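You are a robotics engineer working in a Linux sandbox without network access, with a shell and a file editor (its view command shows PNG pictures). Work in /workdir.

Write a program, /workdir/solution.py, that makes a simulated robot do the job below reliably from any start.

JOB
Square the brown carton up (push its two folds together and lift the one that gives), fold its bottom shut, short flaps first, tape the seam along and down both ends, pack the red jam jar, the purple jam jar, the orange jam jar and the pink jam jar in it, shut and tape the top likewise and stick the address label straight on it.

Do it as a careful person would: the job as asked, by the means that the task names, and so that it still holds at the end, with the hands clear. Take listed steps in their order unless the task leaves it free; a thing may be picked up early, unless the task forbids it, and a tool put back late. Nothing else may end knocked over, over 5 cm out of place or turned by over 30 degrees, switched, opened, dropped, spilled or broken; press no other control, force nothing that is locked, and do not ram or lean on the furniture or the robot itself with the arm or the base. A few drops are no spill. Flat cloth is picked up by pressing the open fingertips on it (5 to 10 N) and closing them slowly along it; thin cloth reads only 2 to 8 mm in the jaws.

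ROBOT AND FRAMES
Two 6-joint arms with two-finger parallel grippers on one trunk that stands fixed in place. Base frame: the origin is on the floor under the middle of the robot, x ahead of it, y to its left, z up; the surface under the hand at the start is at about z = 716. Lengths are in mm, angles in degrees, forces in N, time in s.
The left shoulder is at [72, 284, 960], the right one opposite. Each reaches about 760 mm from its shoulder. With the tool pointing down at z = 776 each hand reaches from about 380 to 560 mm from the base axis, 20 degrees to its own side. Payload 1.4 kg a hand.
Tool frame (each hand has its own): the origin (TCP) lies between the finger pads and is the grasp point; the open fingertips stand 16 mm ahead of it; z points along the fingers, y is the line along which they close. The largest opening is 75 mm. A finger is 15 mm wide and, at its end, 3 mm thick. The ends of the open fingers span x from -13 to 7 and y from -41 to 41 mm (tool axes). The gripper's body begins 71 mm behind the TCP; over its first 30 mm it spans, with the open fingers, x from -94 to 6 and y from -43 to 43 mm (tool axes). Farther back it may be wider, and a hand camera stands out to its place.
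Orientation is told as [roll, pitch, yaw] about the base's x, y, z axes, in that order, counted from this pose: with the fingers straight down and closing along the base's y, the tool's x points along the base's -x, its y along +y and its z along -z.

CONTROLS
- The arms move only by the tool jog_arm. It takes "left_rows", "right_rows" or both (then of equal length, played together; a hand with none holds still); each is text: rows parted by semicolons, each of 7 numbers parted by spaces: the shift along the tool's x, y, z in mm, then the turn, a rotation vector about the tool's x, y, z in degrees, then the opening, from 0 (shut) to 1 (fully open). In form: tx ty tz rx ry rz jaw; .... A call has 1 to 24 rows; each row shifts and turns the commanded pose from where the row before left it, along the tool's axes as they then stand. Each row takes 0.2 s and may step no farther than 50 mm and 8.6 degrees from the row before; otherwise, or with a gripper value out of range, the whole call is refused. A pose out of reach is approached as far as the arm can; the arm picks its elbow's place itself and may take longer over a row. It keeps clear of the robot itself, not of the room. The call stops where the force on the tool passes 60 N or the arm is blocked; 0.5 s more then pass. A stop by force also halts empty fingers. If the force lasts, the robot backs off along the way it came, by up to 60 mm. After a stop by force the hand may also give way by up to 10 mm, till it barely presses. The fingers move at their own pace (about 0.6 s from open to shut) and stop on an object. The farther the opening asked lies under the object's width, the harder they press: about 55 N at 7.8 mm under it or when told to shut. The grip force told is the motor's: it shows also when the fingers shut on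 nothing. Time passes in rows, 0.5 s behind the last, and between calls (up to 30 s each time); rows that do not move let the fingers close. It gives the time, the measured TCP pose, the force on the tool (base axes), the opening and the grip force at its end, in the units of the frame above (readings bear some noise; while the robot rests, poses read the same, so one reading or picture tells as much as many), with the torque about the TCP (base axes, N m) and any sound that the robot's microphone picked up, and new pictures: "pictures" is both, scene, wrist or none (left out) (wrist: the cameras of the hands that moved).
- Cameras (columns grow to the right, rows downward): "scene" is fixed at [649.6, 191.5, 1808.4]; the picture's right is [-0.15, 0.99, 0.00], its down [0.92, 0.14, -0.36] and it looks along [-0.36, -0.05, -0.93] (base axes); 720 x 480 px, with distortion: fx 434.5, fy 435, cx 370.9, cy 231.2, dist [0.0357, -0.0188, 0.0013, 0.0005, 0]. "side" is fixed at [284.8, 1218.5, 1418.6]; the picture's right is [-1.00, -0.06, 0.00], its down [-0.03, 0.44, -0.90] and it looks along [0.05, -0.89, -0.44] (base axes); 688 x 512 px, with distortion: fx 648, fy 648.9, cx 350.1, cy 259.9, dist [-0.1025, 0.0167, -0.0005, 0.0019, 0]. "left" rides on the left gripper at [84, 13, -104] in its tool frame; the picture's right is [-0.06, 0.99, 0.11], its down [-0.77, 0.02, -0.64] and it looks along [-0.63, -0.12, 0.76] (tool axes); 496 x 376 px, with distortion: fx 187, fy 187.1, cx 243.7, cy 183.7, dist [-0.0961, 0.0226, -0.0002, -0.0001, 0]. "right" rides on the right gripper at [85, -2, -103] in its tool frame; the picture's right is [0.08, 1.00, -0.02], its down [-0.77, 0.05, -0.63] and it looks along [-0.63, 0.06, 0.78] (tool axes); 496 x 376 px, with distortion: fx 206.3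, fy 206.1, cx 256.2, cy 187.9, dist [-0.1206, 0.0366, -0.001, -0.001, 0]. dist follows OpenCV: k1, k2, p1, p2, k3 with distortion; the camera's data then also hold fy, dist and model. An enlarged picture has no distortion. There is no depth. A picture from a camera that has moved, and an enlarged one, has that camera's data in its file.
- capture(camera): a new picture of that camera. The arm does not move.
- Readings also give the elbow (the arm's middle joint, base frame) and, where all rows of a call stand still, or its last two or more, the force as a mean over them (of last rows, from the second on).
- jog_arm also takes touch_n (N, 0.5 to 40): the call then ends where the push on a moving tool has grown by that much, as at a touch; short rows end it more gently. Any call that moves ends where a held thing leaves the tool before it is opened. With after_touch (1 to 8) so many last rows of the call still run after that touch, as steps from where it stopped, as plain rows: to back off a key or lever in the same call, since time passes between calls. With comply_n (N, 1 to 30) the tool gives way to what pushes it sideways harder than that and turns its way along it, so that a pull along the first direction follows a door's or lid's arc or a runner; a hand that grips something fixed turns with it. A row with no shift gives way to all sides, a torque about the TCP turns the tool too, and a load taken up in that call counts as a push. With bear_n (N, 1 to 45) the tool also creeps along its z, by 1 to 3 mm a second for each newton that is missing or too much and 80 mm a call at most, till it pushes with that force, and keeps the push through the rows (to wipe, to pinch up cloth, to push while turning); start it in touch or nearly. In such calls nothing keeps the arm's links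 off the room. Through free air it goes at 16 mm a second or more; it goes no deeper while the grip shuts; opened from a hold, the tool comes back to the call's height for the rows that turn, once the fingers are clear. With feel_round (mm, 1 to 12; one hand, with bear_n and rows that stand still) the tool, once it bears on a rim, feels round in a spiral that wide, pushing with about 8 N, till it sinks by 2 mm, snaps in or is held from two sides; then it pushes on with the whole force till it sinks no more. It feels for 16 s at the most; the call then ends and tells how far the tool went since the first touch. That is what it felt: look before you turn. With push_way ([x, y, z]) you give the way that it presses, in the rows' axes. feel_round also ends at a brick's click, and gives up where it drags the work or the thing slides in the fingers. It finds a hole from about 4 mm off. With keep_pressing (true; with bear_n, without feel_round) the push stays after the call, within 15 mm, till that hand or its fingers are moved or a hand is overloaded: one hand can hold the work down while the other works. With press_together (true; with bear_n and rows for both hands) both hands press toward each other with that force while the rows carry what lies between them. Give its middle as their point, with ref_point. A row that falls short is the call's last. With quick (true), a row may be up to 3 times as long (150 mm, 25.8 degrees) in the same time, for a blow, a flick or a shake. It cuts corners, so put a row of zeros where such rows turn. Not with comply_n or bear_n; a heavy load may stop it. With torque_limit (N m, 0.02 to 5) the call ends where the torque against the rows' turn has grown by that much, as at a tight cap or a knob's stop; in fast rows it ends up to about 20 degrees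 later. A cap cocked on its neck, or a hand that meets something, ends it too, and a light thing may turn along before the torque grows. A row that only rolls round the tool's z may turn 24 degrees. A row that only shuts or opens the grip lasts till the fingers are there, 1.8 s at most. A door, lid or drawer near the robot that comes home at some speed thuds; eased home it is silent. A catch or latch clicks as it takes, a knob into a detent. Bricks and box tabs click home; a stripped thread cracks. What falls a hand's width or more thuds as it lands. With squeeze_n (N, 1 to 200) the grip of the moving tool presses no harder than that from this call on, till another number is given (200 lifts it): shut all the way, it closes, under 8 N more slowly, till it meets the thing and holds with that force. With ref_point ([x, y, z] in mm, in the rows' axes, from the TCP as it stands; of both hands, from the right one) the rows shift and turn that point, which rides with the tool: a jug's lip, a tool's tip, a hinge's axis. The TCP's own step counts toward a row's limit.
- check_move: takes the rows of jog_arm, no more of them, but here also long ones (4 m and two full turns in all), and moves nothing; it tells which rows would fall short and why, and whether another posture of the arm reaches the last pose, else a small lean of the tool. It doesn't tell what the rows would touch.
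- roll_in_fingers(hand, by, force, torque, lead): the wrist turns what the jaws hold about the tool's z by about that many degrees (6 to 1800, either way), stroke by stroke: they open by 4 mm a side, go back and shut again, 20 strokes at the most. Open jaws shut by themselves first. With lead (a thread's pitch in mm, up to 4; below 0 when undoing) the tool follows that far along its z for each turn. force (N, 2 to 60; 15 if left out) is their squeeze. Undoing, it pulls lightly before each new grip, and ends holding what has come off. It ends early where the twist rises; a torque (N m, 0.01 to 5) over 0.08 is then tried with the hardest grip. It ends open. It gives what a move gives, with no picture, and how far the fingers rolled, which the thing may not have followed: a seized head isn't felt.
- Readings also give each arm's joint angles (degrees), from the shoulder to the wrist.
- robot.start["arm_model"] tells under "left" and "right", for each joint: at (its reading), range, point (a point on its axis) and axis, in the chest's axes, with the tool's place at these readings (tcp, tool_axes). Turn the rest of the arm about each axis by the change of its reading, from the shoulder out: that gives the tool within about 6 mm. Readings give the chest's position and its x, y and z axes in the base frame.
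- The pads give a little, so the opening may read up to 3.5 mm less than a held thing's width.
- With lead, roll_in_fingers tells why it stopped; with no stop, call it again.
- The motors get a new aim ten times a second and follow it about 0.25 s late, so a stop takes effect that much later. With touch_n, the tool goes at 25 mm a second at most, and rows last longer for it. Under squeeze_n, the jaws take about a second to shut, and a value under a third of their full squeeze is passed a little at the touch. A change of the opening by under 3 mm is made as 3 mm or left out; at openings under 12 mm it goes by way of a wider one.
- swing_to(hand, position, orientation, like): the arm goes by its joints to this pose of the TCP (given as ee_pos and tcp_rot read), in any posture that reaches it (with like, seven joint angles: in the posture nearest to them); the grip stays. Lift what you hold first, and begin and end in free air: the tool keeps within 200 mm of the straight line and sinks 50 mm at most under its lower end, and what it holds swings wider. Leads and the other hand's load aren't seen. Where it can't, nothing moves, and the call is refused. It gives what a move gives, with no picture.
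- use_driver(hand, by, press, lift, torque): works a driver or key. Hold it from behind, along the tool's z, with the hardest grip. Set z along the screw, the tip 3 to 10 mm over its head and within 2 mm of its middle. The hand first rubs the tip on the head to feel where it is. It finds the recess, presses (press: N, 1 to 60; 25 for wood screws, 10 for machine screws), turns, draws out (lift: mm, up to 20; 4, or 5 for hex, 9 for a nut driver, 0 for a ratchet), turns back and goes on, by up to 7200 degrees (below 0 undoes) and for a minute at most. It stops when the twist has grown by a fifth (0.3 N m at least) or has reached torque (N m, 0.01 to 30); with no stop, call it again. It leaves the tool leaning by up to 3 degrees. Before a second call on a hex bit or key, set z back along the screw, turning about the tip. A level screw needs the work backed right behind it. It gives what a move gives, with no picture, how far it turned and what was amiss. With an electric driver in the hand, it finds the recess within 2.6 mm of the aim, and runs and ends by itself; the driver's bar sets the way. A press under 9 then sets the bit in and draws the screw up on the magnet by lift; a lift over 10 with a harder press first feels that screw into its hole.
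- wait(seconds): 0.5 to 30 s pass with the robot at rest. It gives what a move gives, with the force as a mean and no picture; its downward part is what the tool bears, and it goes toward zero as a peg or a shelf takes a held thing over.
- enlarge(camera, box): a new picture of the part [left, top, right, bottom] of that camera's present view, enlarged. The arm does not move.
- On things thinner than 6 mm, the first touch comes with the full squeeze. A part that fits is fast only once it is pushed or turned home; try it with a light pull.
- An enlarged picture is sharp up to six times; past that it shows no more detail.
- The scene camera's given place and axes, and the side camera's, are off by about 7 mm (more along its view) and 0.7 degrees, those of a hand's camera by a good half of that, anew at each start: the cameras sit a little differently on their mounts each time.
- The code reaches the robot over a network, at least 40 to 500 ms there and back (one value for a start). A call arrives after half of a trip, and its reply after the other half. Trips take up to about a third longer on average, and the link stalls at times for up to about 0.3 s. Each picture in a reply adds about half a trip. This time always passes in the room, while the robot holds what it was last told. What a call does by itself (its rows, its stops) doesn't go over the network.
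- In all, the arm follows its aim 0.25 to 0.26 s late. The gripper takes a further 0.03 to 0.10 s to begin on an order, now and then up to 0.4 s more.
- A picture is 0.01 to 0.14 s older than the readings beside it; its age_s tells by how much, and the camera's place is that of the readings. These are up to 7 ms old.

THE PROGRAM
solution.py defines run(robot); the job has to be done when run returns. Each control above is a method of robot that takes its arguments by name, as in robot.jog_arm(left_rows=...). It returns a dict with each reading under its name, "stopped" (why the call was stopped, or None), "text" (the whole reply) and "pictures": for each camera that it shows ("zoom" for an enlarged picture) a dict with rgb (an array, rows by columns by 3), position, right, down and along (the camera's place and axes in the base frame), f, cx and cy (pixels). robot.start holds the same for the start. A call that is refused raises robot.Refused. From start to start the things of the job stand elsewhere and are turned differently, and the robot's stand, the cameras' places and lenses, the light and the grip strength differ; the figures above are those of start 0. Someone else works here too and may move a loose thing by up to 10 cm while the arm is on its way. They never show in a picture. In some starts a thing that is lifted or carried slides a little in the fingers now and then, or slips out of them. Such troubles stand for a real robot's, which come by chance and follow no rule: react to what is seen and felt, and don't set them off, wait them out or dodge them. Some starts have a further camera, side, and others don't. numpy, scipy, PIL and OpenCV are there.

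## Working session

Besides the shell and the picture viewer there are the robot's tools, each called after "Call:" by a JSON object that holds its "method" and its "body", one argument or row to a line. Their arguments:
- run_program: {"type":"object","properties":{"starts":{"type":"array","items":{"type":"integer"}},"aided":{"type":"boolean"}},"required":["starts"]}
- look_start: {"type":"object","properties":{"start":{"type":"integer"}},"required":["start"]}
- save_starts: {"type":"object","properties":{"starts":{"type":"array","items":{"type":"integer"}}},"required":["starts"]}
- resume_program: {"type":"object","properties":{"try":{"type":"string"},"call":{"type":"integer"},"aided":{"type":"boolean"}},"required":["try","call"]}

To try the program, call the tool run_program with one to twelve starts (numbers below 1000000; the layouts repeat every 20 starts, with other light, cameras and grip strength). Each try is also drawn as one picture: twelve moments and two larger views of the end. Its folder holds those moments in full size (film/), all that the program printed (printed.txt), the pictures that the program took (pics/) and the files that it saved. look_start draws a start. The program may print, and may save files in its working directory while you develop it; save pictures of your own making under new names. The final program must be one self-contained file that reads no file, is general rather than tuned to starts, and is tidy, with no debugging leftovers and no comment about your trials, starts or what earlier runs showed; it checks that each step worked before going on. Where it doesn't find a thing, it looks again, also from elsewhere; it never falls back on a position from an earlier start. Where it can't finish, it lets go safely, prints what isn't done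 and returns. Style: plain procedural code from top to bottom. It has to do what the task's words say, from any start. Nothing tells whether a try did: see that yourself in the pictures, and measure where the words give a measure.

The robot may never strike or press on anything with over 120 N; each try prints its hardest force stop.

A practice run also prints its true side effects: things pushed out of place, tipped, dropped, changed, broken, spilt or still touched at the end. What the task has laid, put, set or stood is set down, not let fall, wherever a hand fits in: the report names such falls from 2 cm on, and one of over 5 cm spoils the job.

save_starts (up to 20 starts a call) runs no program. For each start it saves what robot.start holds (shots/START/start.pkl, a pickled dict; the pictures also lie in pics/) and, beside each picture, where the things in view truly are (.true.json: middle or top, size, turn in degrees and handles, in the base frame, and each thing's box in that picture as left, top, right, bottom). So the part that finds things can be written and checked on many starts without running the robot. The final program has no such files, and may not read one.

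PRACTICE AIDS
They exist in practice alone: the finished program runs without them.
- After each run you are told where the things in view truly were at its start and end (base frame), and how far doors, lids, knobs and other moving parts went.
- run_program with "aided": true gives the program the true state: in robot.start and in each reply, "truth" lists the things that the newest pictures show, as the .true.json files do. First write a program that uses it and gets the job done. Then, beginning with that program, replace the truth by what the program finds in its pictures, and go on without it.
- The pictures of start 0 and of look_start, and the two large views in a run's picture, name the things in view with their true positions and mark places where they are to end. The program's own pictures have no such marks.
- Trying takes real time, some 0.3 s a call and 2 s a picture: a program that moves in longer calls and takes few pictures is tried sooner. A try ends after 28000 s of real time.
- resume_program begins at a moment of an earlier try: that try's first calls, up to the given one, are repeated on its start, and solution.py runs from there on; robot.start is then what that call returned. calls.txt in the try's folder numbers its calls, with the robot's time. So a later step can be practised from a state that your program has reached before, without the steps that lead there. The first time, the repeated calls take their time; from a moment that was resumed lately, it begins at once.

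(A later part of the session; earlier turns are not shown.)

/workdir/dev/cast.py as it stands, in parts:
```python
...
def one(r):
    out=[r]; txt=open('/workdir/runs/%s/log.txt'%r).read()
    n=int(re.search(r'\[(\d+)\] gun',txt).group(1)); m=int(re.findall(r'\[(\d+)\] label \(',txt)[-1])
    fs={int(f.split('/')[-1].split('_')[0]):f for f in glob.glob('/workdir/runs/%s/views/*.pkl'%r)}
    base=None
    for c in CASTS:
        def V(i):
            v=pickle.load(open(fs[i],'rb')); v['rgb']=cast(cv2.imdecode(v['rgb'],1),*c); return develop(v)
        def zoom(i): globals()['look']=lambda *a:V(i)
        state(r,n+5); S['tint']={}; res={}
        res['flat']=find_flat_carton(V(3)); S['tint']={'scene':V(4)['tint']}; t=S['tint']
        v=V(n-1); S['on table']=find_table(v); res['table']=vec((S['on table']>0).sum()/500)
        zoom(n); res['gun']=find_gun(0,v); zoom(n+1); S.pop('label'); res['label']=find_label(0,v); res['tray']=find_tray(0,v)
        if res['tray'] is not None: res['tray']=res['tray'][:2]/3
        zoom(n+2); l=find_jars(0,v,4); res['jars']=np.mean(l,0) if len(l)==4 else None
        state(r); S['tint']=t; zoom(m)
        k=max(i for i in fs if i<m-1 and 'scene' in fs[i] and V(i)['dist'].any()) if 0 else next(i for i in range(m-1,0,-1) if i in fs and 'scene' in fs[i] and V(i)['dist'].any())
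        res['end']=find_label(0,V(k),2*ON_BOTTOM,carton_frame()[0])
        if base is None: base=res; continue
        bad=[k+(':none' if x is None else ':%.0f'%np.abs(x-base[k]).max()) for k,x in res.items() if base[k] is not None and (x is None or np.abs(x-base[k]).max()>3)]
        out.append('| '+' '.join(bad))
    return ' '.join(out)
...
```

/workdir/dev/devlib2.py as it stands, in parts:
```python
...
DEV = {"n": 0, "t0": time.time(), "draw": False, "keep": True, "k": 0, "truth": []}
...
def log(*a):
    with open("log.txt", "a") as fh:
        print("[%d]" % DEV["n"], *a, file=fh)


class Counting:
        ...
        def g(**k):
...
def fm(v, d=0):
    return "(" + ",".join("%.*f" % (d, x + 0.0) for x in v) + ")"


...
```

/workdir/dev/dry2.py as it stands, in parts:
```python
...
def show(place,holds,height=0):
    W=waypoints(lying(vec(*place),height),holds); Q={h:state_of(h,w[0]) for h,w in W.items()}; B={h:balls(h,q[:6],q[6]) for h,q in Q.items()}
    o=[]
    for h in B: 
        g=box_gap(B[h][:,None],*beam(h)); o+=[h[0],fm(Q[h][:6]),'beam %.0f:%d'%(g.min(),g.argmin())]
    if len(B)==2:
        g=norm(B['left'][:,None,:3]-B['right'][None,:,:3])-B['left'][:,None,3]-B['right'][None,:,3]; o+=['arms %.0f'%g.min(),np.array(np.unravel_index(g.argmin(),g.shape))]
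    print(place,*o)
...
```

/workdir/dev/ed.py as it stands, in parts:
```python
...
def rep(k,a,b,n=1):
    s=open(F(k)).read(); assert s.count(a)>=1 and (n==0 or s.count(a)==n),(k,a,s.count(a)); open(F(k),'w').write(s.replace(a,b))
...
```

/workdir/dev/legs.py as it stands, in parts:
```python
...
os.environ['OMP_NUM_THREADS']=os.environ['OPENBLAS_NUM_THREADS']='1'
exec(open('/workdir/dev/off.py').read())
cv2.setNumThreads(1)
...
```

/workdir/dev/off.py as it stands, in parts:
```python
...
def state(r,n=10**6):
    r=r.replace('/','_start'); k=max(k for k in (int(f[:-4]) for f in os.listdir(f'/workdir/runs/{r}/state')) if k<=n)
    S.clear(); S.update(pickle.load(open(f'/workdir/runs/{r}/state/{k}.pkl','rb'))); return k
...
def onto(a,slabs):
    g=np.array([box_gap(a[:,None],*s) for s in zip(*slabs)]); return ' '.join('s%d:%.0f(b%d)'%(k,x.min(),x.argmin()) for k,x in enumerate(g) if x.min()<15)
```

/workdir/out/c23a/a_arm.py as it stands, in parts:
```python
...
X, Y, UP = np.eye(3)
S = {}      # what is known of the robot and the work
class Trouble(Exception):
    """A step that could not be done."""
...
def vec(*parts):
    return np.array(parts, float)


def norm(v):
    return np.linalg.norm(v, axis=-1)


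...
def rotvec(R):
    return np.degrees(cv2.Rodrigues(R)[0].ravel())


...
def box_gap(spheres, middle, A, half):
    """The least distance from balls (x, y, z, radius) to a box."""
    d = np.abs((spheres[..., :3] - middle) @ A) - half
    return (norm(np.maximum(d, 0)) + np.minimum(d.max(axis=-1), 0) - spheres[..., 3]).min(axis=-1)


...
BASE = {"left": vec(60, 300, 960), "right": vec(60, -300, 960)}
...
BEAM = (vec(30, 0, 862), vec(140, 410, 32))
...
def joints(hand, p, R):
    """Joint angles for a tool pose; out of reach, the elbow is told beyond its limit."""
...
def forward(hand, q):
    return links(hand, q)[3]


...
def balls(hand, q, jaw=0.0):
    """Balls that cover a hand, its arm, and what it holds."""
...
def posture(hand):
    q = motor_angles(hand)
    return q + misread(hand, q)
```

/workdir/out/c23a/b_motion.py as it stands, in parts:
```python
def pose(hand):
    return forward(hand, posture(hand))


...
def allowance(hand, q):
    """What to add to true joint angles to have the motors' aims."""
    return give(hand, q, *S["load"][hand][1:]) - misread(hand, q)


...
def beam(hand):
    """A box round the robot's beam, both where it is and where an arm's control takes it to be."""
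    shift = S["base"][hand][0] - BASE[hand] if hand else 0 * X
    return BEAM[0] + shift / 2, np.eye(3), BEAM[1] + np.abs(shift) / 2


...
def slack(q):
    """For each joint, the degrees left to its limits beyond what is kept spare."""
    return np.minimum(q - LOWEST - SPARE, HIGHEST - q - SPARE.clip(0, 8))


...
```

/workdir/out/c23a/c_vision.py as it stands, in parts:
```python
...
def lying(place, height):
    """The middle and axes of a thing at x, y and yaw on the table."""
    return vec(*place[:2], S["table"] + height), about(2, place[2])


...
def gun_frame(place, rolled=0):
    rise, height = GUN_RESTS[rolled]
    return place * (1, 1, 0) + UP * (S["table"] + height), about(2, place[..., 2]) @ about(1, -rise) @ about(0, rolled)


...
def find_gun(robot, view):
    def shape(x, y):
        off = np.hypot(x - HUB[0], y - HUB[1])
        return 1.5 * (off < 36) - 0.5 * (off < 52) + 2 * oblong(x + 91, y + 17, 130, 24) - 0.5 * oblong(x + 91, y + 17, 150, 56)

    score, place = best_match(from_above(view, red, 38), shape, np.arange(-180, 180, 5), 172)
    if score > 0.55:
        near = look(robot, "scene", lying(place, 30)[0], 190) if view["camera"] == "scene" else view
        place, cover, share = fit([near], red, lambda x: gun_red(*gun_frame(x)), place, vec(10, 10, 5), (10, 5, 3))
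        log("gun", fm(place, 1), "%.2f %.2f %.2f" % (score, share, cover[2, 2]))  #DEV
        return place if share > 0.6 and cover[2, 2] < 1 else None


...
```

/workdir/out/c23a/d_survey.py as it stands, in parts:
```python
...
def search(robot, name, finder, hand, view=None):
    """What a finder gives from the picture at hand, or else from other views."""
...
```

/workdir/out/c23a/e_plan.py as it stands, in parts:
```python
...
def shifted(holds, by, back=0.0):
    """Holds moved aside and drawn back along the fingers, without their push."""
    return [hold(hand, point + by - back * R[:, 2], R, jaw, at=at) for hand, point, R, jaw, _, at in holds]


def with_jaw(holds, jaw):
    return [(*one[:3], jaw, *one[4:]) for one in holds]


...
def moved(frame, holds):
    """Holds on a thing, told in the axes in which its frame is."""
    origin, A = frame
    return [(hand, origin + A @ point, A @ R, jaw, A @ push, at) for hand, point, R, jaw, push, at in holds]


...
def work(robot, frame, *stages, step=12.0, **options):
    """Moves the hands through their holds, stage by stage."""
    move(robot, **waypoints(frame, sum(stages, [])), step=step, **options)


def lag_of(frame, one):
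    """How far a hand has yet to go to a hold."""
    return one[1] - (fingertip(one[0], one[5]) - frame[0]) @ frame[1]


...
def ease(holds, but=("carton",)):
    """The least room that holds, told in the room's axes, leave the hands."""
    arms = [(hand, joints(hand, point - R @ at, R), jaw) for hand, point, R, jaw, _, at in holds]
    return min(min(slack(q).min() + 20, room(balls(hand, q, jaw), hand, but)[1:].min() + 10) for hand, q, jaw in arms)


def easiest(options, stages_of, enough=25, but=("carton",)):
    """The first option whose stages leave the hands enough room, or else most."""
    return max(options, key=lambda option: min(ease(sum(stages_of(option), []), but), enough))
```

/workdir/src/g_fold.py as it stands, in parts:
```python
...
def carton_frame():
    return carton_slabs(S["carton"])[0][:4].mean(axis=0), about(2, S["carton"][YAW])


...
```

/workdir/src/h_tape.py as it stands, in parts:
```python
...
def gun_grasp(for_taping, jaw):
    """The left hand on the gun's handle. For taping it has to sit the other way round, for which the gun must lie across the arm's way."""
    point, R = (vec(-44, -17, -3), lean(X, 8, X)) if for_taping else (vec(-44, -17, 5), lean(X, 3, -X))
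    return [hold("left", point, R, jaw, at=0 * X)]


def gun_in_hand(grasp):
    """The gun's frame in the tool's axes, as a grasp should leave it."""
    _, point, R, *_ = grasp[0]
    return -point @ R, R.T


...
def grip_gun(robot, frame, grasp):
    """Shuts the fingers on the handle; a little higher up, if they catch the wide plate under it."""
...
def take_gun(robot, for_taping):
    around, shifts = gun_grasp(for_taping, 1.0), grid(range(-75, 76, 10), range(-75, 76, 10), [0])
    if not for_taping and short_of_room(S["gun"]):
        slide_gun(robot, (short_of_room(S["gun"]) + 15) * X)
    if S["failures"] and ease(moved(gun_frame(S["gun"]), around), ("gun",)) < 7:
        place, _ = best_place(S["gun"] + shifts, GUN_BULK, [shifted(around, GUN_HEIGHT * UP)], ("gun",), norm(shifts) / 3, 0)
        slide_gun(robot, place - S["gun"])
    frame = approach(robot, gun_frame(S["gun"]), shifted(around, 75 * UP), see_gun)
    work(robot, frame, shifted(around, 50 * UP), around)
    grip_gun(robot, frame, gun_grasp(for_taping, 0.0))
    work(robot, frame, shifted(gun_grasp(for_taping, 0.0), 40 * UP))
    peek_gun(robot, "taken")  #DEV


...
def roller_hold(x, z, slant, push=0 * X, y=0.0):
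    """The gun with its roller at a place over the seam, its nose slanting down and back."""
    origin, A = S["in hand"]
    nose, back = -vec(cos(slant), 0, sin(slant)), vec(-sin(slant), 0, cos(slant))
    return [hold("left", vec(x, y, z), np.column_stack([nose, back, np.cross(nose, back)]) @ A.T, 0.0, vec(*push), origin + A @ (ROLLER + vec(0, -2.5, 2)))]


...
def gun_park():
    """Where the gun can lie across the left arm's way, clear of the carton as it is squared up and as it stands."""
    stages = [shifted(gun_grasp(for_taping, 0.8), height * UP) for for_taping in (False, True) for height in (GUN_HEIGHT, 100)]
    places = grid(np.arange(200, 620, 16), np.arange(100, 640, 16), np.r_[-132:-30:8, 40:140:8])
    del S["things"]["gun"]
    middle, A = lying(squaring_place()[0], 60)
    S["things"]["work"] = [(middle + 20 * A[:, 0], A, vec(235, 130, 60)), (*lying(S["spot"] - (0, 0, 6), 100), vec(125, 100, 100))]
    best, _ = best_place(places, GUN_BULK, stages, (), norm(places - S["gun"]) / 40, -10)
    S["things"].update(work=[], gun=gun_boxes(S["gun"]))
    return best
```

View /workdir/out/a.png

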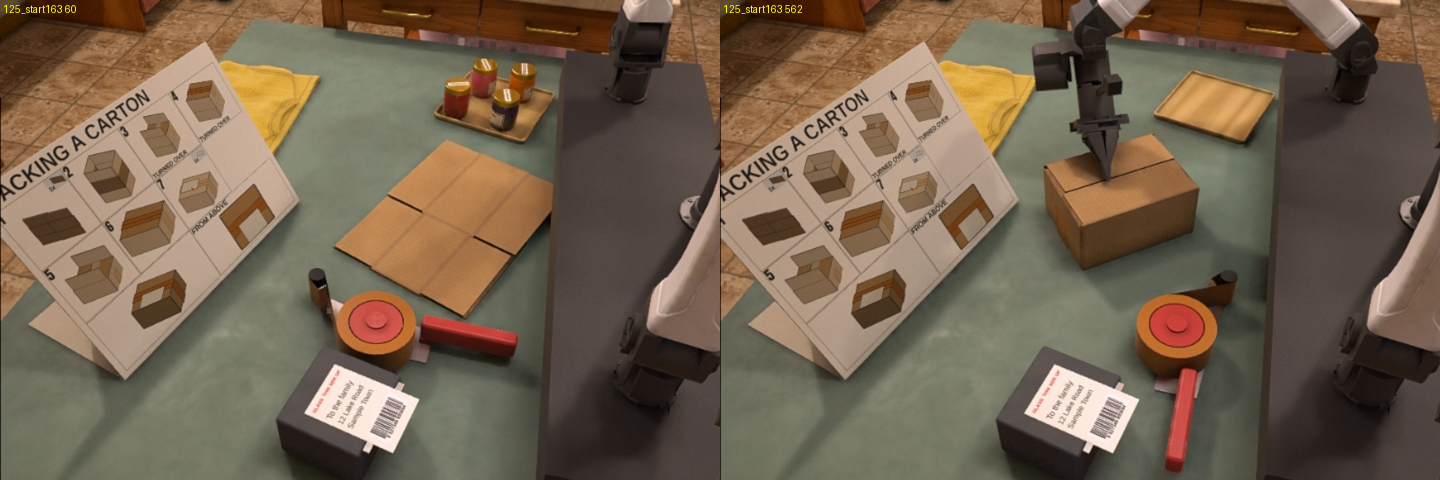

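```bash
cd /workdir && cat dev/ed.py dev/rs; grep -n -A14 "def peek_gun\|def after(" dev/devlib2.py; python3 - <<'E'
exec(open('dev/ed.py').read())
rep('c',"return place if share > 0.6 and cover[2, 2] < 1 else None","return place if share > 0.6 + cover[2, 2] / 5 and cover[2, 2] < 1 else None")
rep('h','''    """Where the gun can lie across the left arm's way, clear of the carton as it is squared up and as it stands."""''',
'''    """Where the gun can lie across the left arm's way, clear of the carton as it is squared up and as it stands, and well off the beam's corner."""''')
rep('h','''(*lying(S["spot"] - (0, 0, 6), 100), vec(125, 100, 100))]''','''(*lying(S["spot"] - (0, 0, 6), 100), vec(125, 100, 100)),
                           (BEAM[0] + BEAM[1] * (0.9, 1, 0), np.eye(3), vec(22, 32, 32))]''')
E
cat > /tmp/t.py <<'E'
exec(open('/workdir/dev/off.py').read())
def gap(place):
    out=[]
    for ft in (False,True):
        gs=[]
        for h in (75,40,0):
            hand,p,R,jaw,_,at=moved(gun_frame(place),shifted(gun_grasp(ft,1.0),h*UP))[0]
            q=joints(hand,p-R@at,R); b=balls(hand,q+allowance(hand,q),jaw)-(*S['base']['left'][0]-BASE['left'],0); g=box_gap(b[:23,None],BEAM[0],np.eye(3),BEAM[1]); gs.append((g.min(),g.argmin()))
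        out.append('%.0f/b%d'%min(gs))
    return ' '.join(out)
for r in ('125/193','119/173','119/153','125/190','119/170','110/130','124/165','124/168','124/169'):
    t=open('/workdir/runs/%s/log.txt'%r.replace('/','_start')).read(); m=re.search(r'\[(\d+)\] spot',t)
    for d in (1,2,3):
        state(r,int(m.group(1))+d)
        if 'park' in S: break
    p=gun_park(); print(r,fm(S['park']),gap(S['park']),'->',fm(p),gap(p))
for r,n in (('125/163',230),('125/163',582),('125/193',308),('124/161',230)):
    state(r,n); S['in hand']=gun_in_hand(gun_grasp(True,0.0)); fr=carton_frame()
    for sl in (82,86,90,94):
        hand,p,R,jaw,push,at=moved(fr,roller_hold(-115.5,8,sl,(5,0,0)))[0]
        q=joints(hand,p-R@at,R); print(r,n,sl,fm(q),fm(slack(q)),'beam %.0f'%box_gap(balls(hand,q),*beam(hand)))
E
python3 /tmp/t.py
```

```text
import glob
def F(k): return glob.glob('/workdir/src/%s_*.py'%k)[0] if len(k)==1 else '/workdir/'+k
def rep(k,a,b,n=1):
    s=open(F(k)).read(); assert s.count(a)>=1 and (n==0 or s.count(a)==n),(k,a,s.count(a)); open(F(k),'w').write(s.replace(a,b))
def fn(k,name,text):
    "replace (or delete) a top-level function"
    import re
    s=open(F(k)).read(); m=re.search(r'^def %s\(.*?(?=^\S|\Z)'%name,s,re.S|re.M); assert m,name
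    tail=s[m.end():]; body=text.strip('\n')
    open(F(k),'w').write((s[:m.start()]+(body+'\n\n\n' if body else '')+tail).rstrip('\n')+'\n')
#!/bin/bash
# usage: rs "RUN/START@CALL ..." "statements"
cd /workdir
python3 - "$@" <<'P'
import sys
ms,st=sys.argv[1:3]
M=[]
for m in ms.split():
    r,c=m.replace("/","_start").split("@")
    clock=[float(l.split()[1]) for l in open(f"runs/{r}/calls.txt") if l.split()[0]==c][0]
    M.append((clock,r,int(c)))
body="\n".join("        "+l for l in st.split("\n"))
open('/tmp/drv.py','w').write(f'''

def run(robot):
    robot = begin(robot, min({M!r}, key=lambda m: abs(m[0] - robot.start["clock"]))[1:])
    try:
{body}
    except Trouble as t:
        log("TROUBLE", t, where(t))
    print("calls", DEV["n"], "real", round(time.time() - DEV["t0"]))
''')
print(M)
P
./mk dev/d2.py /tmp/drv.py
194:def peek_gun(robot, tag, frame=None):
195-    o = []
196-    if DEV.get("peek", True) and "truth" in robot.start:
197-        DEV["truths"] = [look(robot, "left" if frame is None else "scene")["truth"]]
198-        t = truth("red tape gun")
199-        if t: o = ["gun", fm(t["centre"]), "y%.0f t%.0f" % (t["yaw"], t["tilt"])]
200-        c = best_true(S["carton"]) if t and frame is not None else None
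201-        if c is not None:
202-            C, m = about(2, c[YAW]), carton_slabs(np.nan_to_num(c))[0][:4].mean(axis=0)
203-            o = ["gun", fm((t["centre"] - m) @ C - 3 * Y), "y%.0f t%.0f" % (wrap(t["yaw"] - c[YAW], 180), t["tilt"]), "carton", fm((m - frame[0]) @ frame[1]), "y%.0f" % (c[YAW] - S["carton"][YAW])]
204-        if t and len(S["load"]["left"][0]):
205-            p, R = pose("left"); o += ["in hand", fm(S["in hand"][1].T @ (R.T @ (t["centre"] - p) - S["in hand"][0]))]
206-    if frame is not None:
207-        at = S["in hand"][0] + S["in hand"][1] @ (ROLLER + vec(0, -2.5, 2))
208-        o += ["roller", fm((fingertip("left", at) - frame[0]) @ frame[1]), "F", fm(felt("left", at) @ frame[1]), "R", fm((fingertip("right") - frame[0]) @ frame[1])]
125/193 (200,532,-44) 44/b12 65/b18 -> (200,548,-44) 59/b12 79/b18
119/173 (200,532,-44) 47/b12 69/b18 -> (200,548,-44) 61/b12 82/b18
119/153 (200,532,-44) 48/b12 70/b18 -> (200,548,-44) 62/b12 84/b18
125/190 (232,500,-52) 42/b7 64/b18 -> (232,516,-52) 57/b12 76/b18
119/170 (232,500,-52) 44/b7 66/b18 -> (232,516,-52) 59/b12 78/b18
110/130 (232,516,-52) 58/b12 76/b18 -> (232,516,-52) 58/b12 76/b18
124/165 (280,452,88) 64/b2 61/b6 -> (280,452,88) 64/b2 61/b6
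124/168 (264,276,80) 49/b2 38/b7 -> (264,276,80) 49/b2 38/b7
124/169 (296,388,80) 76/b2 67/b7 -> (296,388,80) 76/b2 67/b7
125/163 230 82 (-64,-6,133,-28,80,-10) (71,77,34,54,66,104) beam 55
125/163 230 86 (-67,-6,132,-28,76,-7) (68,77,35,54,62,107) beam 48
125/163 230 90 (-70,-4,131,-28,73,-3) (65,79,36,54,59,111) beam 41
125/163 230 94 (-73,-3,130,-29,69,0) (62,80,37,53,55,114) beam 33
125/163 582 82 (-63,11,135,-48,80,-10) (72,94,32,34,66,104) beam 24
125/163 582 86 (-66,12,134,-47,76,-7) (69,95,33,35,62,107) beam 18
125/163 582 90 (-68,13,133,-47,73,-3) (67,96,34,35,59,111) beam 11
125/163 582 94 (-71,14,132,-47,69,0) (64,97,35,35,55,114) beam 5
125/193 308 82 (-56,-4,135,-32,83,-10) (79,79,32,50,69,104) beam 60
125/193 308 86 (-59,-3,134,-32,79,-6) (76,80,33,50,65,108) beam 55
125/193 308 90 (-63,-2,133,-33,75,-3) (72,81,34,49,61,111) beam 50
125/193 308 94 (-66,-1,133,-33,72,1) (69,82,34,49,58,113) beam 45
124/161 230 82 (-57,-2,130,-30,93,-8) (78,81,37,52,77,106) beam 67
124/161 230 86 (-60,-2,130,-30,89,-5) (75,81,37,52,75,109) beam 60
124/161 230 90 (-64,-1,130,-30,85,-1) (71,82,37,52,71,113) beam 52
124/161 230 94 (-67,-1,130,-31,82,2) (68,82,37,51,68,112) beam 45
```

```bash
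cd /workdir && dev/rs "125/163@230" 'm,A=carton_frame(); frame=(m+8*A[:,0],A)
def pics():
    robot.capture(camera="left"); look(robot,"scene",m+A@vec(-110,0,50),130)
    try: robot.capture(camera="side")
    except robot.Refused: pass
    peek_gun(robot,"press",frame)
    log([ (t.get("name"),t.get("centre"),t.get("yaw"),t.get("tilt")) for t in robot.capture(camera="scene").get("truth",[]) if "gun" in str(t.get("name")) or "carton" in str(t.get("name"))][:16])
pics()
home_in(robot, frame, roller_hold(-115.5, 12, 91, (5, 0, 0)))
pics()
home_in(robot, frame, roller_hold(-115.5, 20, 91, (5.5, 0, 1)) + roller_hold(-115.5, 40, 86, (5, 0, 1)), step=6)
pics()'
```

```text
[(559.8, '125_start163', 230)]
```

Call:
{"method": "resume_program", "body": {
  "try": "125_start163",
  "call": 230,
  "aided": true
}}

```text
start 163: the program ran to its end; ended at 575 s after 19 calls; force stops 0; side effects: jam carton front bottom is still touched; jam gun is still touched; jam carton back bottom is still touched; picture: runs/126_start163/film.png
truly, at the start (base frame, mm): brown carton middle [342.0, 13.0, 728.0], turned -113.0 degrees; jam jar middle [354.0, -365.0, 765.0], turned 19.0 degrees; brown carton inside top [303.0, 30.0, 805.0], turned -113.0 degrees; jam jar middle [258.0, -346.0, 765.0], turned 100.0 degrees; jam jar middle [233.0, -450.0, 765.0], turned -85.0 degrees; jam jar middle [310.0, -450.0, 765.0], turned -69.0 degrees; address label middle [369.0, 368.0, 802.0], turned -103.0 degrees; brown carton left bottom flap middle [276.0, 69.0, 735.0], turned to 0.0 degrees (shut 90.0, open 0.0); brown carton front bottom flap middle [263.0, 47.0, 728.0], turned to 0.0 degrees (shut 90.0, open 0.0); brown carton left wall middle [352.0, 36.0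, 735.0], turned to 2.0 degrees (shut 90.0, open 0.0); brown carton back bottom flap middle [203.0, -90.0, 737.0], turned to 0.0 degrees (shut 90.0, open 0.0); brown carton back wall middle [282.0, -125.0, 737.0], turned to 178.0 degrees (shut 90.0, open 0.0); brown carton left top flap middle [427.0, 3.0, 735.0], turned to 0.0 degrees (shut 90.0, open 0.0); brown carton right wall middle [272.0, -148.0, 731.0], turned to 2.0 degrees (shut 90.0, open 0.0); brown carton front top flap middle [421.0, -22.0, 728.0], turned to 0.0 degrees (shut 90.0, open 0.0); brown carton back top flap middle [361.0, -159.0, 737.0], turned to 0.0 degrees (shut 90.0, open 0.0)
truly, at the end (base frame, mm): brown carton middle [333.0, 48.0, 847.0], turned -143.0 degrees; jam jar middle [354.0, -365.0, 765.0], turned 19.0 degrees; brown carton inside top [378.0, -13.0, 891.0], turned -143.0 degrees; jam jar middle [258.0, -346.0, 765.0], turned 100.0 degrees; jam jar middle [233.0, -450.0, 765.0], turned -85.0 degrees; jam jar middle [310.0, -450.0, 765.0], turned -69.0 degrees; address label middle [369.0, 368.0, 802.0], turned -103.0 degrees; brown carton back bottom flap middle [405.0, -41.0, 898.0], turned to 89.2 degrees (shut 90.0, open 0.0); brown carton left bottom flap middle [432.0, 26.0, 893.0], turned to 90.0 degrees (shut 90.0, open 0.0); brown carton front bottom flap middle [355.0, 18.0, 896.0], turned to 90.3 degrees (shut 90.0, open 0.0); red tape gun middle [273.0, -129.0, 1037.0], turned -129.0 degrees; brown carton right bottom flap middle [328.0, -49.0, 893.0], turned to 90.0 degrees (shut 90.0, open 0.0); brown carton back wall middle [429.0, -72.0, 850.0], turned to 88.1 degrees (shut 90.0, open 0.0); brown carton left wall middle [462.0, 49.0, 848.0], turned to 91.9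 degrees (shut 90.0, open 0.0); brown carton right wall middle [299.0, -73.0, 848.0], turned to 91.9 degrees (shut 90.0, open 0.0); brown carton left top flap middle [463.0, 48.0, 766.0], turned to 0.2 degrees (shut 90.0, open 0.0)
truly, parts that move: brown carton left bottom flap turns from 90 (shut) to 0 (open) degrees: 0 at the start, -0.2 to 99.5 on the way, 90 at the end; brown carton front bottom flap turns from 90 (shut) to 0 (open) degrees: 0 at the start, -0.6 to 90.3 on the way, 90.3 at the end; brown carton left wall turns from 90 (shut) to 0 (open) degrees: 2 at the start, 2 to 134.6 on the way, 91.9 at the end; brown carton back bottom flap turns from 90 (shut) to 0 (open) degrees: 0 at the start, -69.3 to 90.3 on the way, 89.2 at the end; brown carton back wall turns from 90 (shut) to 0 (open) degrees: 178 at the start, 45.4 to 178 on the way, 88.1 at the end; brown carton left top flap turns from 90 (shut) to 0 (open) degrees: 0 at the start, -0.5 to 0.3 on the way, 0.2 at the end; brown carton right wall turns from 90 (shut) to 0 (open) degrees: 2 at the start, 2 to 134.6 on the way, 91.9 at the end; brown carton front top flap turns from 90 (shut) to 0 (open) degrees: 0 at the start, -0.4 to 19.4 on the way, 17.1 at the end
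calls 249 real 716
```

```bash
cd /workdir && cut -c1-260 runs/126_start163/log.txt; ls runs/126_start163/pics | grep png; python3 - <<'E'
import cv2,glob,numpy as np
fs=[f for f in sorted(glob.glob('runs/126_start163/pics/*.png')) if 'zoom' in f or 'left' in f]
ims=[cv2.resize(cv2.imread(f),(560,440)) for f in fs[-6:]]
cv2.imwrite('out/a.png',np.vstack([np.hstack(ims[0::2]),np.hstack(ims[1::2])]))
E
```

```text
[234] @ press gun (-149,-34,159) y-8 t89 carton (-5,1,-4) y-1 in hand (-4,5,-24) roller (-114,4,5) F (4,-1,0) R (19,8,49) g21.8 []
[235] [('brown carton', [332.0, 48.0, 847.0], -143.0, 89), ('brown carton inside', None, -143.0, None), ('brown carton back bottom flap', [405.0, -41.0, 898.0], None, None), ('brown carton left bottom flap', [432.0, 25.0, 893.0], None, None), ('brown carton fr
[236]    lag (-3,-8,6)
[237]    lag (-3,-4,6)
[238]    lag (-3,-1,2)
[242] @ press gun (-170,-37,157) y22 t89 carton (-5,1,-4) y-1 in hand (-5,5,-25) roller (-113,1,10) F (4,0,1) R (19,8,49) g21.8 []
[243] [('brown carton', [333.0, 48.0, 847.0], -143.0, 89), ('brown carton inside', None, -143.0, None), ('brown carton back bottom flap', [405.0, -41.0, 898.0], None, None), ('brown carton left bottom flap', [432.0, 26.0, 893.0], None, None), ('brown carton fr
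[244]    lag (-4,-1,4)
[248] @ press gun (-156,-32,189) y14 t91 carton (-5,1,-4) y-1 in hand (-5,6,-25) roller (-112,1,36) F (4,2,3) R (19,8,49) g21.8 []
[249] [('brown carton', [333.0, 48.0, 847.0], -143.0, 89), ('brown carton inside', None, -143.0, None), ('brown carton back bottom flap', [405.0, -41.0, 898.0], None, None), ('brown carton left bottom flap', [432.0, 26.0, 893.0], None, None), ('brown carton fr
274_left.png
275_zoom.png
276_side.png
277_scene.png
278_scene.png
282_left.png
283_zoom.png
284_side.png
285_scene.png
286_scene.png
288_left.png
289_zoom.png
290_side.png
291_scene.png
292_scene.png
```

View /workdir/out/a.png

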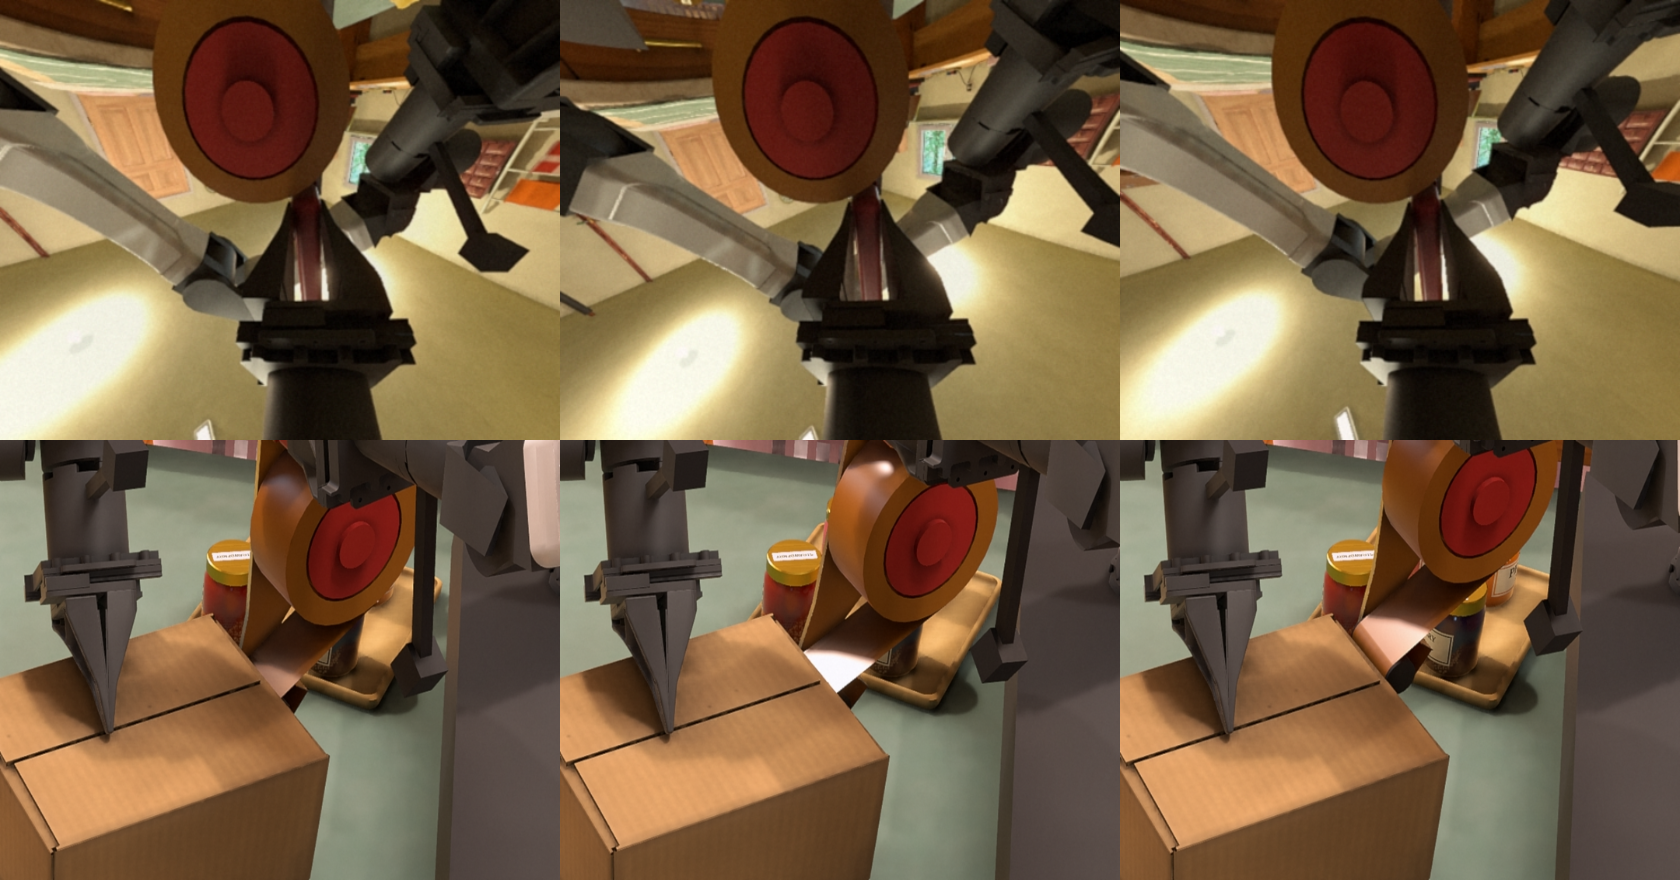

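```bash
cd /workdir; grep -H "@ press gun" runs/0[5-9]*/log.txt runs/1[01]*/log.txt | tail -14 | cut -c6-200; python3 - <<'E'
import cv2,glob,numpy as np
ims=[cv2.imread('runs/126_start163/pics/%s.png'%n) for n in ('276_side','290_side','289_zoom')]
print([i.shape for i in ims])
cv2.imwrite('out/a.png',np.hstack([cv2.resize(i,(int(i.shape[1]*640/i.shape[0]),640)) for i in ims[1:]]))
E
```

```text
098_start86/log.txt:[539] @ press gun (-147,4,150) y-6 t89 carton (-9,0,-1) y0 in hand (6,6,7) roller (-116,3,7) F (4,-2,-2) R (18,12,51) g22.0 ['rip', 'snap', 'rip']
098_start88/log.txt:[242] @ press gun (-147,-0,152) y-6 t89 carton (-6,0,-2) y-0 in hand (6,5,7) roller (-116,-1,8) F (5,1,1) R (24,10,52) g21.9 ['rip']
098_start88/log.txt:[537] @ press gun (-149,3,150) y-9 t89 carton (-4,1,-2) y-0 in hand (6,4,8) roller (-115,3,6) F (4,-1,-1) R (22,12,53) g21.9 ['rip', 'snap', 'rip']
098_start89/log.txt:[247] @ press gun (-148,-5,145) y-1 t90 carton (-9,4,1) y-1 in hand (10,7,6) roller (-116,2,8) F (4,-2,-1) R (18,10,53) g21.8 []
098_start89/log.txt:[551] @ press gun (-147,-0,147) y2 t90 carton (-9,2,2) y0 in hand (8,6,7) roller (-115,-1,10) F (4,-1,-1) R (19,10,54) g21.8 ['snap', 'rip', 'snap', 'rip']
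098_start91/log.txt:[248] @ press gun (-149,3,152) y-2 t90 carton (-3,-1,-2) y-0 in hand (4,2,7) roller (-115,1,6) F (4,0,0) R (24,8,52) g21.9 ['rip']
098_start91/log.txt:[544] @ press gun (-148,3,148) y-3 t90 carton (-3,-1,-1) y0 in hand (6,3,6) roller (-115,2,6) F (4,0,0) R (23,12,54) g21.9 ['rip', 'snap', 'rip']
098_start92/log.txt:[260] @ press gun (-151,4,143) y-9 t89 carton (-7,-2,1) y0 in hand (9,5,7) roller (-115,2,5) F (4,0,0) R (18,9,53) g21.8 []
098_start92/log.txt:[607] @ press gun (-149,-1,149) y-4 t89 carton (-7,1,-1) y-0 in hand (8,5,6) roller (-116,1,8) F (4,-1,-1) R (18,11,51) g21.8 ['rip', 'snap', 'rip']
098_start97/log.txt:[244] @ press gun (-148,-0,148) y-2 t90 carton (-8,-0,-2) y0 in hand (10,5,3) roller (-115,2,8) F (4,-1,-1) R (20,8,51) g21.8 ['rip']
098_start97/log.txt:[538] @ press gun (-148,-0,145) y-6 t89 carton (-7,-0,-2) y0 in hand (10,5,4) roller (-116,3,6) F (4,-0,0) R (20,9,52) g21.8 ['rip', 'snap', 'rip']
098_start98/log.txt:[258] @ press gun (-148,-1,148) y-5 t89 carton (-5,1,-2) y-1 in hand (8,4,7) roller (-115,2,6) F (5,-0,-0) R (27,11,54) g21.8 ['rip']
098_start98/log.txt:[577] @ press gun (-149,2,147) y-7 t89 carton (-5,0,-1) y-0 in hand (7,4,6) roller (-116,3,5) F (4,-0,0) R (23,8,55) g21.8 ['rip', 'snap', 'rip']
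115_start60/log.txt:[420] @ press gun (-149,5,144) y-6 t89 carton (-9,-3,-1) y0 in hand (9,7,4) roller (-116,4,5) F (4,-0,-0) R (17,8,50) g21.8 ['thud']
[(512, 688, 3), (512, 688, 3), (482, 720, 3)]
```

View /workdir/out/a.png

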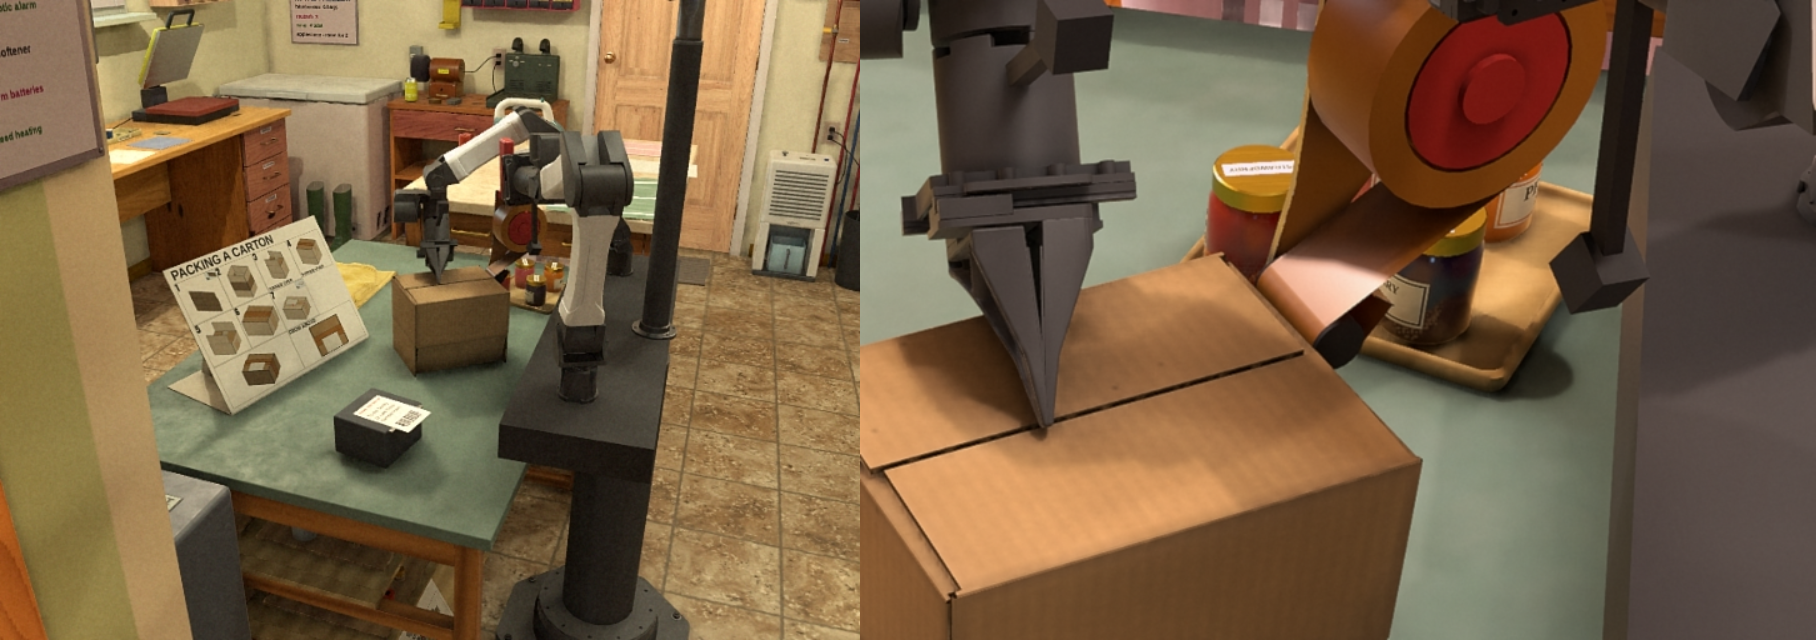

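```bash
cd /workdir && cat > /tmp/t.py <<'E'
exec(open('/workdir/dev/off.py').read())
fs=sorted(glob.glob('/workdir/runs/12[45]_start*/log.txt')+glob.glob('/workdir/runs/119_start*/log.txt'))
for f in fs:
    r=f.split('/')[-2].replace('_start','/'); o=[]
    for m in list(re.finditer(r'\[(\d+)\] @ taken g',open(f).read()))[:6]:
        n=int(m.group(1))
        try: k=state(r,n-1)
        except Exception as e: continue
        fr=gun_frame(S['gun']); p,R=pose('left'); ft=(R[:,0]@fr[1][:,0])>0
        g=gun_grasp(ft,1.0)
        o.append('%s%s%s'%('T' if ft else 'n',fm(lag_of(fr,g[0])),'' if k==n-1 else '?'))
        if '163' in r:
            b=balls('left',posture('left'),1.0)
            print('   ',r,n,o[-1],'aim',fm((forward('left',S['aim']['left'][:6])[0]-fr[0])@fr[1]),'rot',fm(rotvec((fr[1]@g[0][2]).T@R)),'F',fm(S['reading']['left_ft_force']),'ease %.0f'%ease(moved(fr,g),('gun',)),'beam',onto(b,[[x] for x in beam('left')]),{k:onto(b,list(zip(*v))) for k,v in S['things'].items() if v and onto(b,list(zip(*v)))})
    print(r,' '.join(o))
E
python3 /tmp/t.py
```

```text
119/147 n(3,-2,-6) T(1,-1,1) T(0,-2,0) n(3,-6,-5)
119/153 n(3,-1,-2) T(-0,0,-1) T(2,-1,-0) n(3,-6,-4)
119/154 n(5,-2,-7) T(-1,-0,-1) T(0,-0,-1) n(3,-1,-5)
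119/155 n(2,-0,-7) T(-0,-1,-0)
119/156 n(2,-2,-6) T(0,-2,-2) T(0,-2,-2) n(3,-5,-4)
119/157 n(2,-1,-4) T(0,-2,-2) T(0,-1,-2) n(-0,-1,-5)
119/158 n(5,-2,-4) T(-0,-0,-2) T(1,-1,0) n(4,-2,-3)
119/159 n(2,-3,-8) T(2,-2,-3) T(2,-3,-3) T(1,-3,-3) n(7,-6,-9)
119/160 n(1,-1,-10) T(1,-1,-1) T(-0,-1,-2) n(2,-1,-7)
119/170 n(2,0,-4) T(1,-0,-1) T(0,-1,-1) n(3,-5,-4)
119/171 n(-3,-1,-9) T(1,-0,-2) T(1,-0,-1) n(1,-3,-6)
119/173 n(7,-2,-1) T(1,-1,-1) T(-0,0,-1) n(4,-5,-3)
124/134 n(1,-0,-9) T(0,1,-1) T(-0,1,-1) n(-1,-3,-4)
124/135 n(-2,-2,-11) T(0,-1,-1) T(1,-0,0) n(2,-6,-7)
124/161 n(4,-0,-2) T(1,-1,-2) T(0,-2,0) n(3,-4,-6)
124/162 n(2,-2,-7) T(2,-3,-1) T(1,-2,-2) n(3,-7,-8)
    124/163 70 n(0,-1,-6) aim (-44,-17,5) rot (-0,0,0) F (-1,1,7) ease 17 beam s0:7(b18) {}
    124/163 88 n(-2,0,-6) aim (-44,-17,5) rot (0,-0,-0) F (0,-1,2) ease 14 beam  {'carton': 's0:11(b49) s3:9(b49) s8:12(b51) s11:10(b51)'}
    124/163 311 T(-8,-30,-24) aim (-44,-17,-3) rot (7,4,2) F (-1,-1,27) ease 9 beam  {'feeder': 's0:-9(b7) s1:-15(b7)'}
    124/163 407 n(0,1,-4) aim (-44,-17,5) rot (4,-1,-1) F (2,-1,3) ease 1 beam  {}
    124/163 452 T(-4,-28,-19) aim (-44,-17,-3) rot (6,2,3) F (-1,-2,24) ease 11 beam  {'feeder': 's0:-7(b7) s1:-15(b7)'}
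    124/163 611 T(-1,3,-0) aim (-44,-17,-3) rot (-0,1,-0) F (0,0,0) ease 10 beam  {'feeder': 's0:13(b6) s1:3(b7)'}
124/163 n(0,-1,-6) n(-2,0,-6) T(-8,-30,-24) n(0,1,-4) T(-4,-28,-19) T(-1,3,-0)
124/164 n(1,1,-9) T(1,-1,-1) T(-0,1,-1) T(0,1,-1) n(2,-5,-4)
124/165 n(3,-3,-6) T(1,1,-1) T(0,-1,0) n(5,-4,-2)
124/166 n(2,1,-4) T(1,0,-0) T(1,-0,-1) T(0,-0,-0) n(1,-4,-3)
124/167 n(3,-1,-6) T(0,2,0) T(0,0,0) n(2,-2,-1)
124/168 n(2,-2,-8) T(0,-1,0) T(0,0,0) n(3,1,-3)
124/169 n(1,-3,-14) T(0,-3,-0) T(0,-2,-0) T(0,-2,-0) n(8,-5,-4)
124/172 n(1,-2,-5) T(-1,-2,-3)
125/136 n(5,-2,-6) n(5,-3,-5) T(1,-1,-1) T(2,-2,-1) n(4,-4,-7)
125/137 n(2,-1,-7) T(1,-2,-4) T(-1,-1,-1) n(1,-2,-9)
125/138 n(4,-0,-3) T(-0,0,-1) T(-0,0,0) n(2,1,-4)
125/139 n(2,-0,-5) T(-0,-0,-1) T(-0,-0,-1) T(1,-0,-1) T(0,-0,-1) n(1,-3,-4)
    125/163 70 n(-1,-1,-5) aim (-44,-17,5) rot (-0,0,-0) F (1,0,7) ease 17 beam s0:9(b18) {}
    125/163 220 T(-6,-32,-25) aim (-44,-17,-3) rot (7,4,2) F (-1,-2,26) ease 8 beam  {'feeder': 's0:-10(b7) s1:-14(b7)'}
    125/163 261 T(-3,-29,-20) aim (-44,-17,-3) rot (7,2,2) F (-1,-2,24) ease 6 beam  {'feeder': 's0:-15(b7) s1:-15(b7)'}
    125/163 572 T(-4,-28,-19) aim (-44,-17,-3) rot (6,2,2) F (-3,-1,24) ease 9 beam  {'feeder': 's0:-11(b7) s1:-15(b7)'}
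    125/163 612 T(-8,-30,-23) aim (-44,-17,-3) rot (7,4,2) F (-2,-2,28) ease 9 beam  {'feeder': 's0:-8(b7) s1:-15(b7)'}
    125/163 652 T(-7,-28,-22) aim (-44,-17,-3) rot (6,3,2) F (-2,-2,26) ease 8 beam  {'feeder': 's0:-10(b7) s1:-16(b7)'}
125/163 n(-1,-1,-5) T(-6,-32,-25) T(-3,-29,-20) T(-4,-28,-19) T(-8,-30,-23) T(-7,-28,-22)
125/172 n(1,-1,-6) T(-0,-1,-2) T(-1,-2,-2) n(1,-2,-5)
125/180 n(3,-1,-3) T(-0,0,-2) T(1,1,-1) n(0,1,-8)
125/183 n(6,-3,-7) T(0,0,-3) T(0,0,-1) n(2,-1,-8)
125/190 n(-0,-1,-5) T(1,-0,-1) T(2,0,-1) n(3,-3,-3)
125/191 n(3,-1,-2) T(0,-2,-1)
125/192 n(0,-1,-6) n(3,0,-6) T(0,-1,-1) T(1,-1,-1) T(-0,-1,0) n(4,-2,-3)
125/193 n(6,-1,-2) T(0,-2,0) T(0,-3,-1)
```

```bash
cd /workdir && python3 - <<'E'
exec(open('dev/ed.py').read())
rep('h','''("gun",)) < 7:''','''("gun",)) < 12:''')
rep('h','''    work(robot, frame, shifted(around, 50 * UP), around)
    grip_gun(robot, frame, gun_grasp(for_taping, 0.0))''','''    around = easiest([with_jaw(around, jaw) for jaw in (1.0, 0.85, 0.7)], lambda holds: [moved(frame, holds)], 22, ("gun",))
    work(robot, frame, shifted(around, 50 * UP), around)
    log("around", around[0][3], fm(lag_of(frame, *around)), round(ease(moved(frame, around), ("gun",))))  #DEV
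    if norm(lag_of(frame, *around)) > 24:
        raise Trouble("the hand does not get down to the tape gun")
    grip_gun(robot, frame, gun_grasp(for_taping, 0.0))''')
E
cat > /tmp/t.py <<'E'
exec(open('/workdir/dev/off.py').read())
fs=sorted(glob.glob('/workdir/runs/12[45]_start*/log.txt')+glob.glob('/workdir/runs/119_start*/log.txt'))
for f in fs:
    r=f.split('/')[-2].replace('_start','/'); o=[]
    for m in list(re.finditer(r'\[(\d+)\] @ taken g',open(f).read()))[:6]:
        state(r,int(m.group(1))-1)
        fr=gun_frame(S['gun']); p,R=pose('left'); ft=(R[:,0]@fr[1][:,0])>0
        a=easiest([gun_grasp(ft,j) for j in (1.0,.85,.7)],lambda h:[moved(fr,h)],22,('gun',))
        e=ease(moved(fr,gun_grasp(ft,1.0)),('gun',))
        if e<22: o.append('%s %.0f->%.2f:%.0f'%('T' if ft else 'n',e,a[0][3],ease(moved(fr,a),('gun',))))
    if o: print(r,' | '.join(o))
E
python3 /tmp/t.py; grep -n -A16 "^def take_gun" src/h_tape.py
```

```text
119/158 n 19->0.70:21
119/171 n 9->1.00:9
124/163 n 17->1.00:17 | n 14->1.00:14 | T 9->0.70:17 | n 1->1.00:1 | T 11->0.70:20 | T 10->0.70:19
125/138 n 19->0.70:21
125/163 n 17->1.00:17 | T 8->0.70:16 | T 6->0.70:13 | T 9->0.70:18 | T 9->0.70:18 | T 8->0.70:17
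125/172 T 21->1.00:21
125/183 n 17->1.00:17
125/191 n 8->1.00:8
69:def take_gun(robot, for_taping):
70-    around, shifts = gun_grasp(for_taping, 1.0), grid(range(-75, 76, 10), range(-75, 76, 10), [0])
71-    if not for_taping and short_of_room(S["gun"]):
72-        slide_gun(robot, (short_of_room(S["gun"]) + 15) * X)
73-    if S["failures"] and ease(moved(gun_frame(S["gun"]), around), ("gun",)) < 12:
74-        place, _ = best_place(S["gun"] + shifts, GUN_BULK, [shifted(around, GUN_HEIGHT * UP)], ("gun",), norm(shifts) / 3, 0)
75-        slide_gun(robot, place - S["gun"])
76-    frame = approach(robot, gun_frame(S["gun"]), shifted(around, 75 * UP), see_gun)
77-    around = easiest([with_jaw(around, jaw) for jaw in (1.0, 0.85, 0.7)], lambda holds: [moved(frame, holds)], 22, ("gun",))
78-    work(robot, frame, shifted(around, 50 * UP), around)
79-    log("around", around[0][3], fm(lag_of(frame, *around)), round(ease(moved(frame, around), ("gun",))))  #DEV
80-    if norm(lag_of(frame, *around)) > 24:
81-        raise Trouble("the hand does not get down to the tape gun")
82-    grip_gun(robot, frame, gun_grasp(for_taping, 0.0))
83-    work(robot, frame, shifted(gun_grasp(for_taping, 0.0), 40 * UP))
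84-    peek_gun(robot, "taken")  #DEV
85-
```

```bash
cd /workdir && ./fin && mkdir -p out/c24a && cp -r src solution.py out/c24a/ && ./mk
```

```text
unused globals {'run'}
2565 lines; longest 166 False []
```

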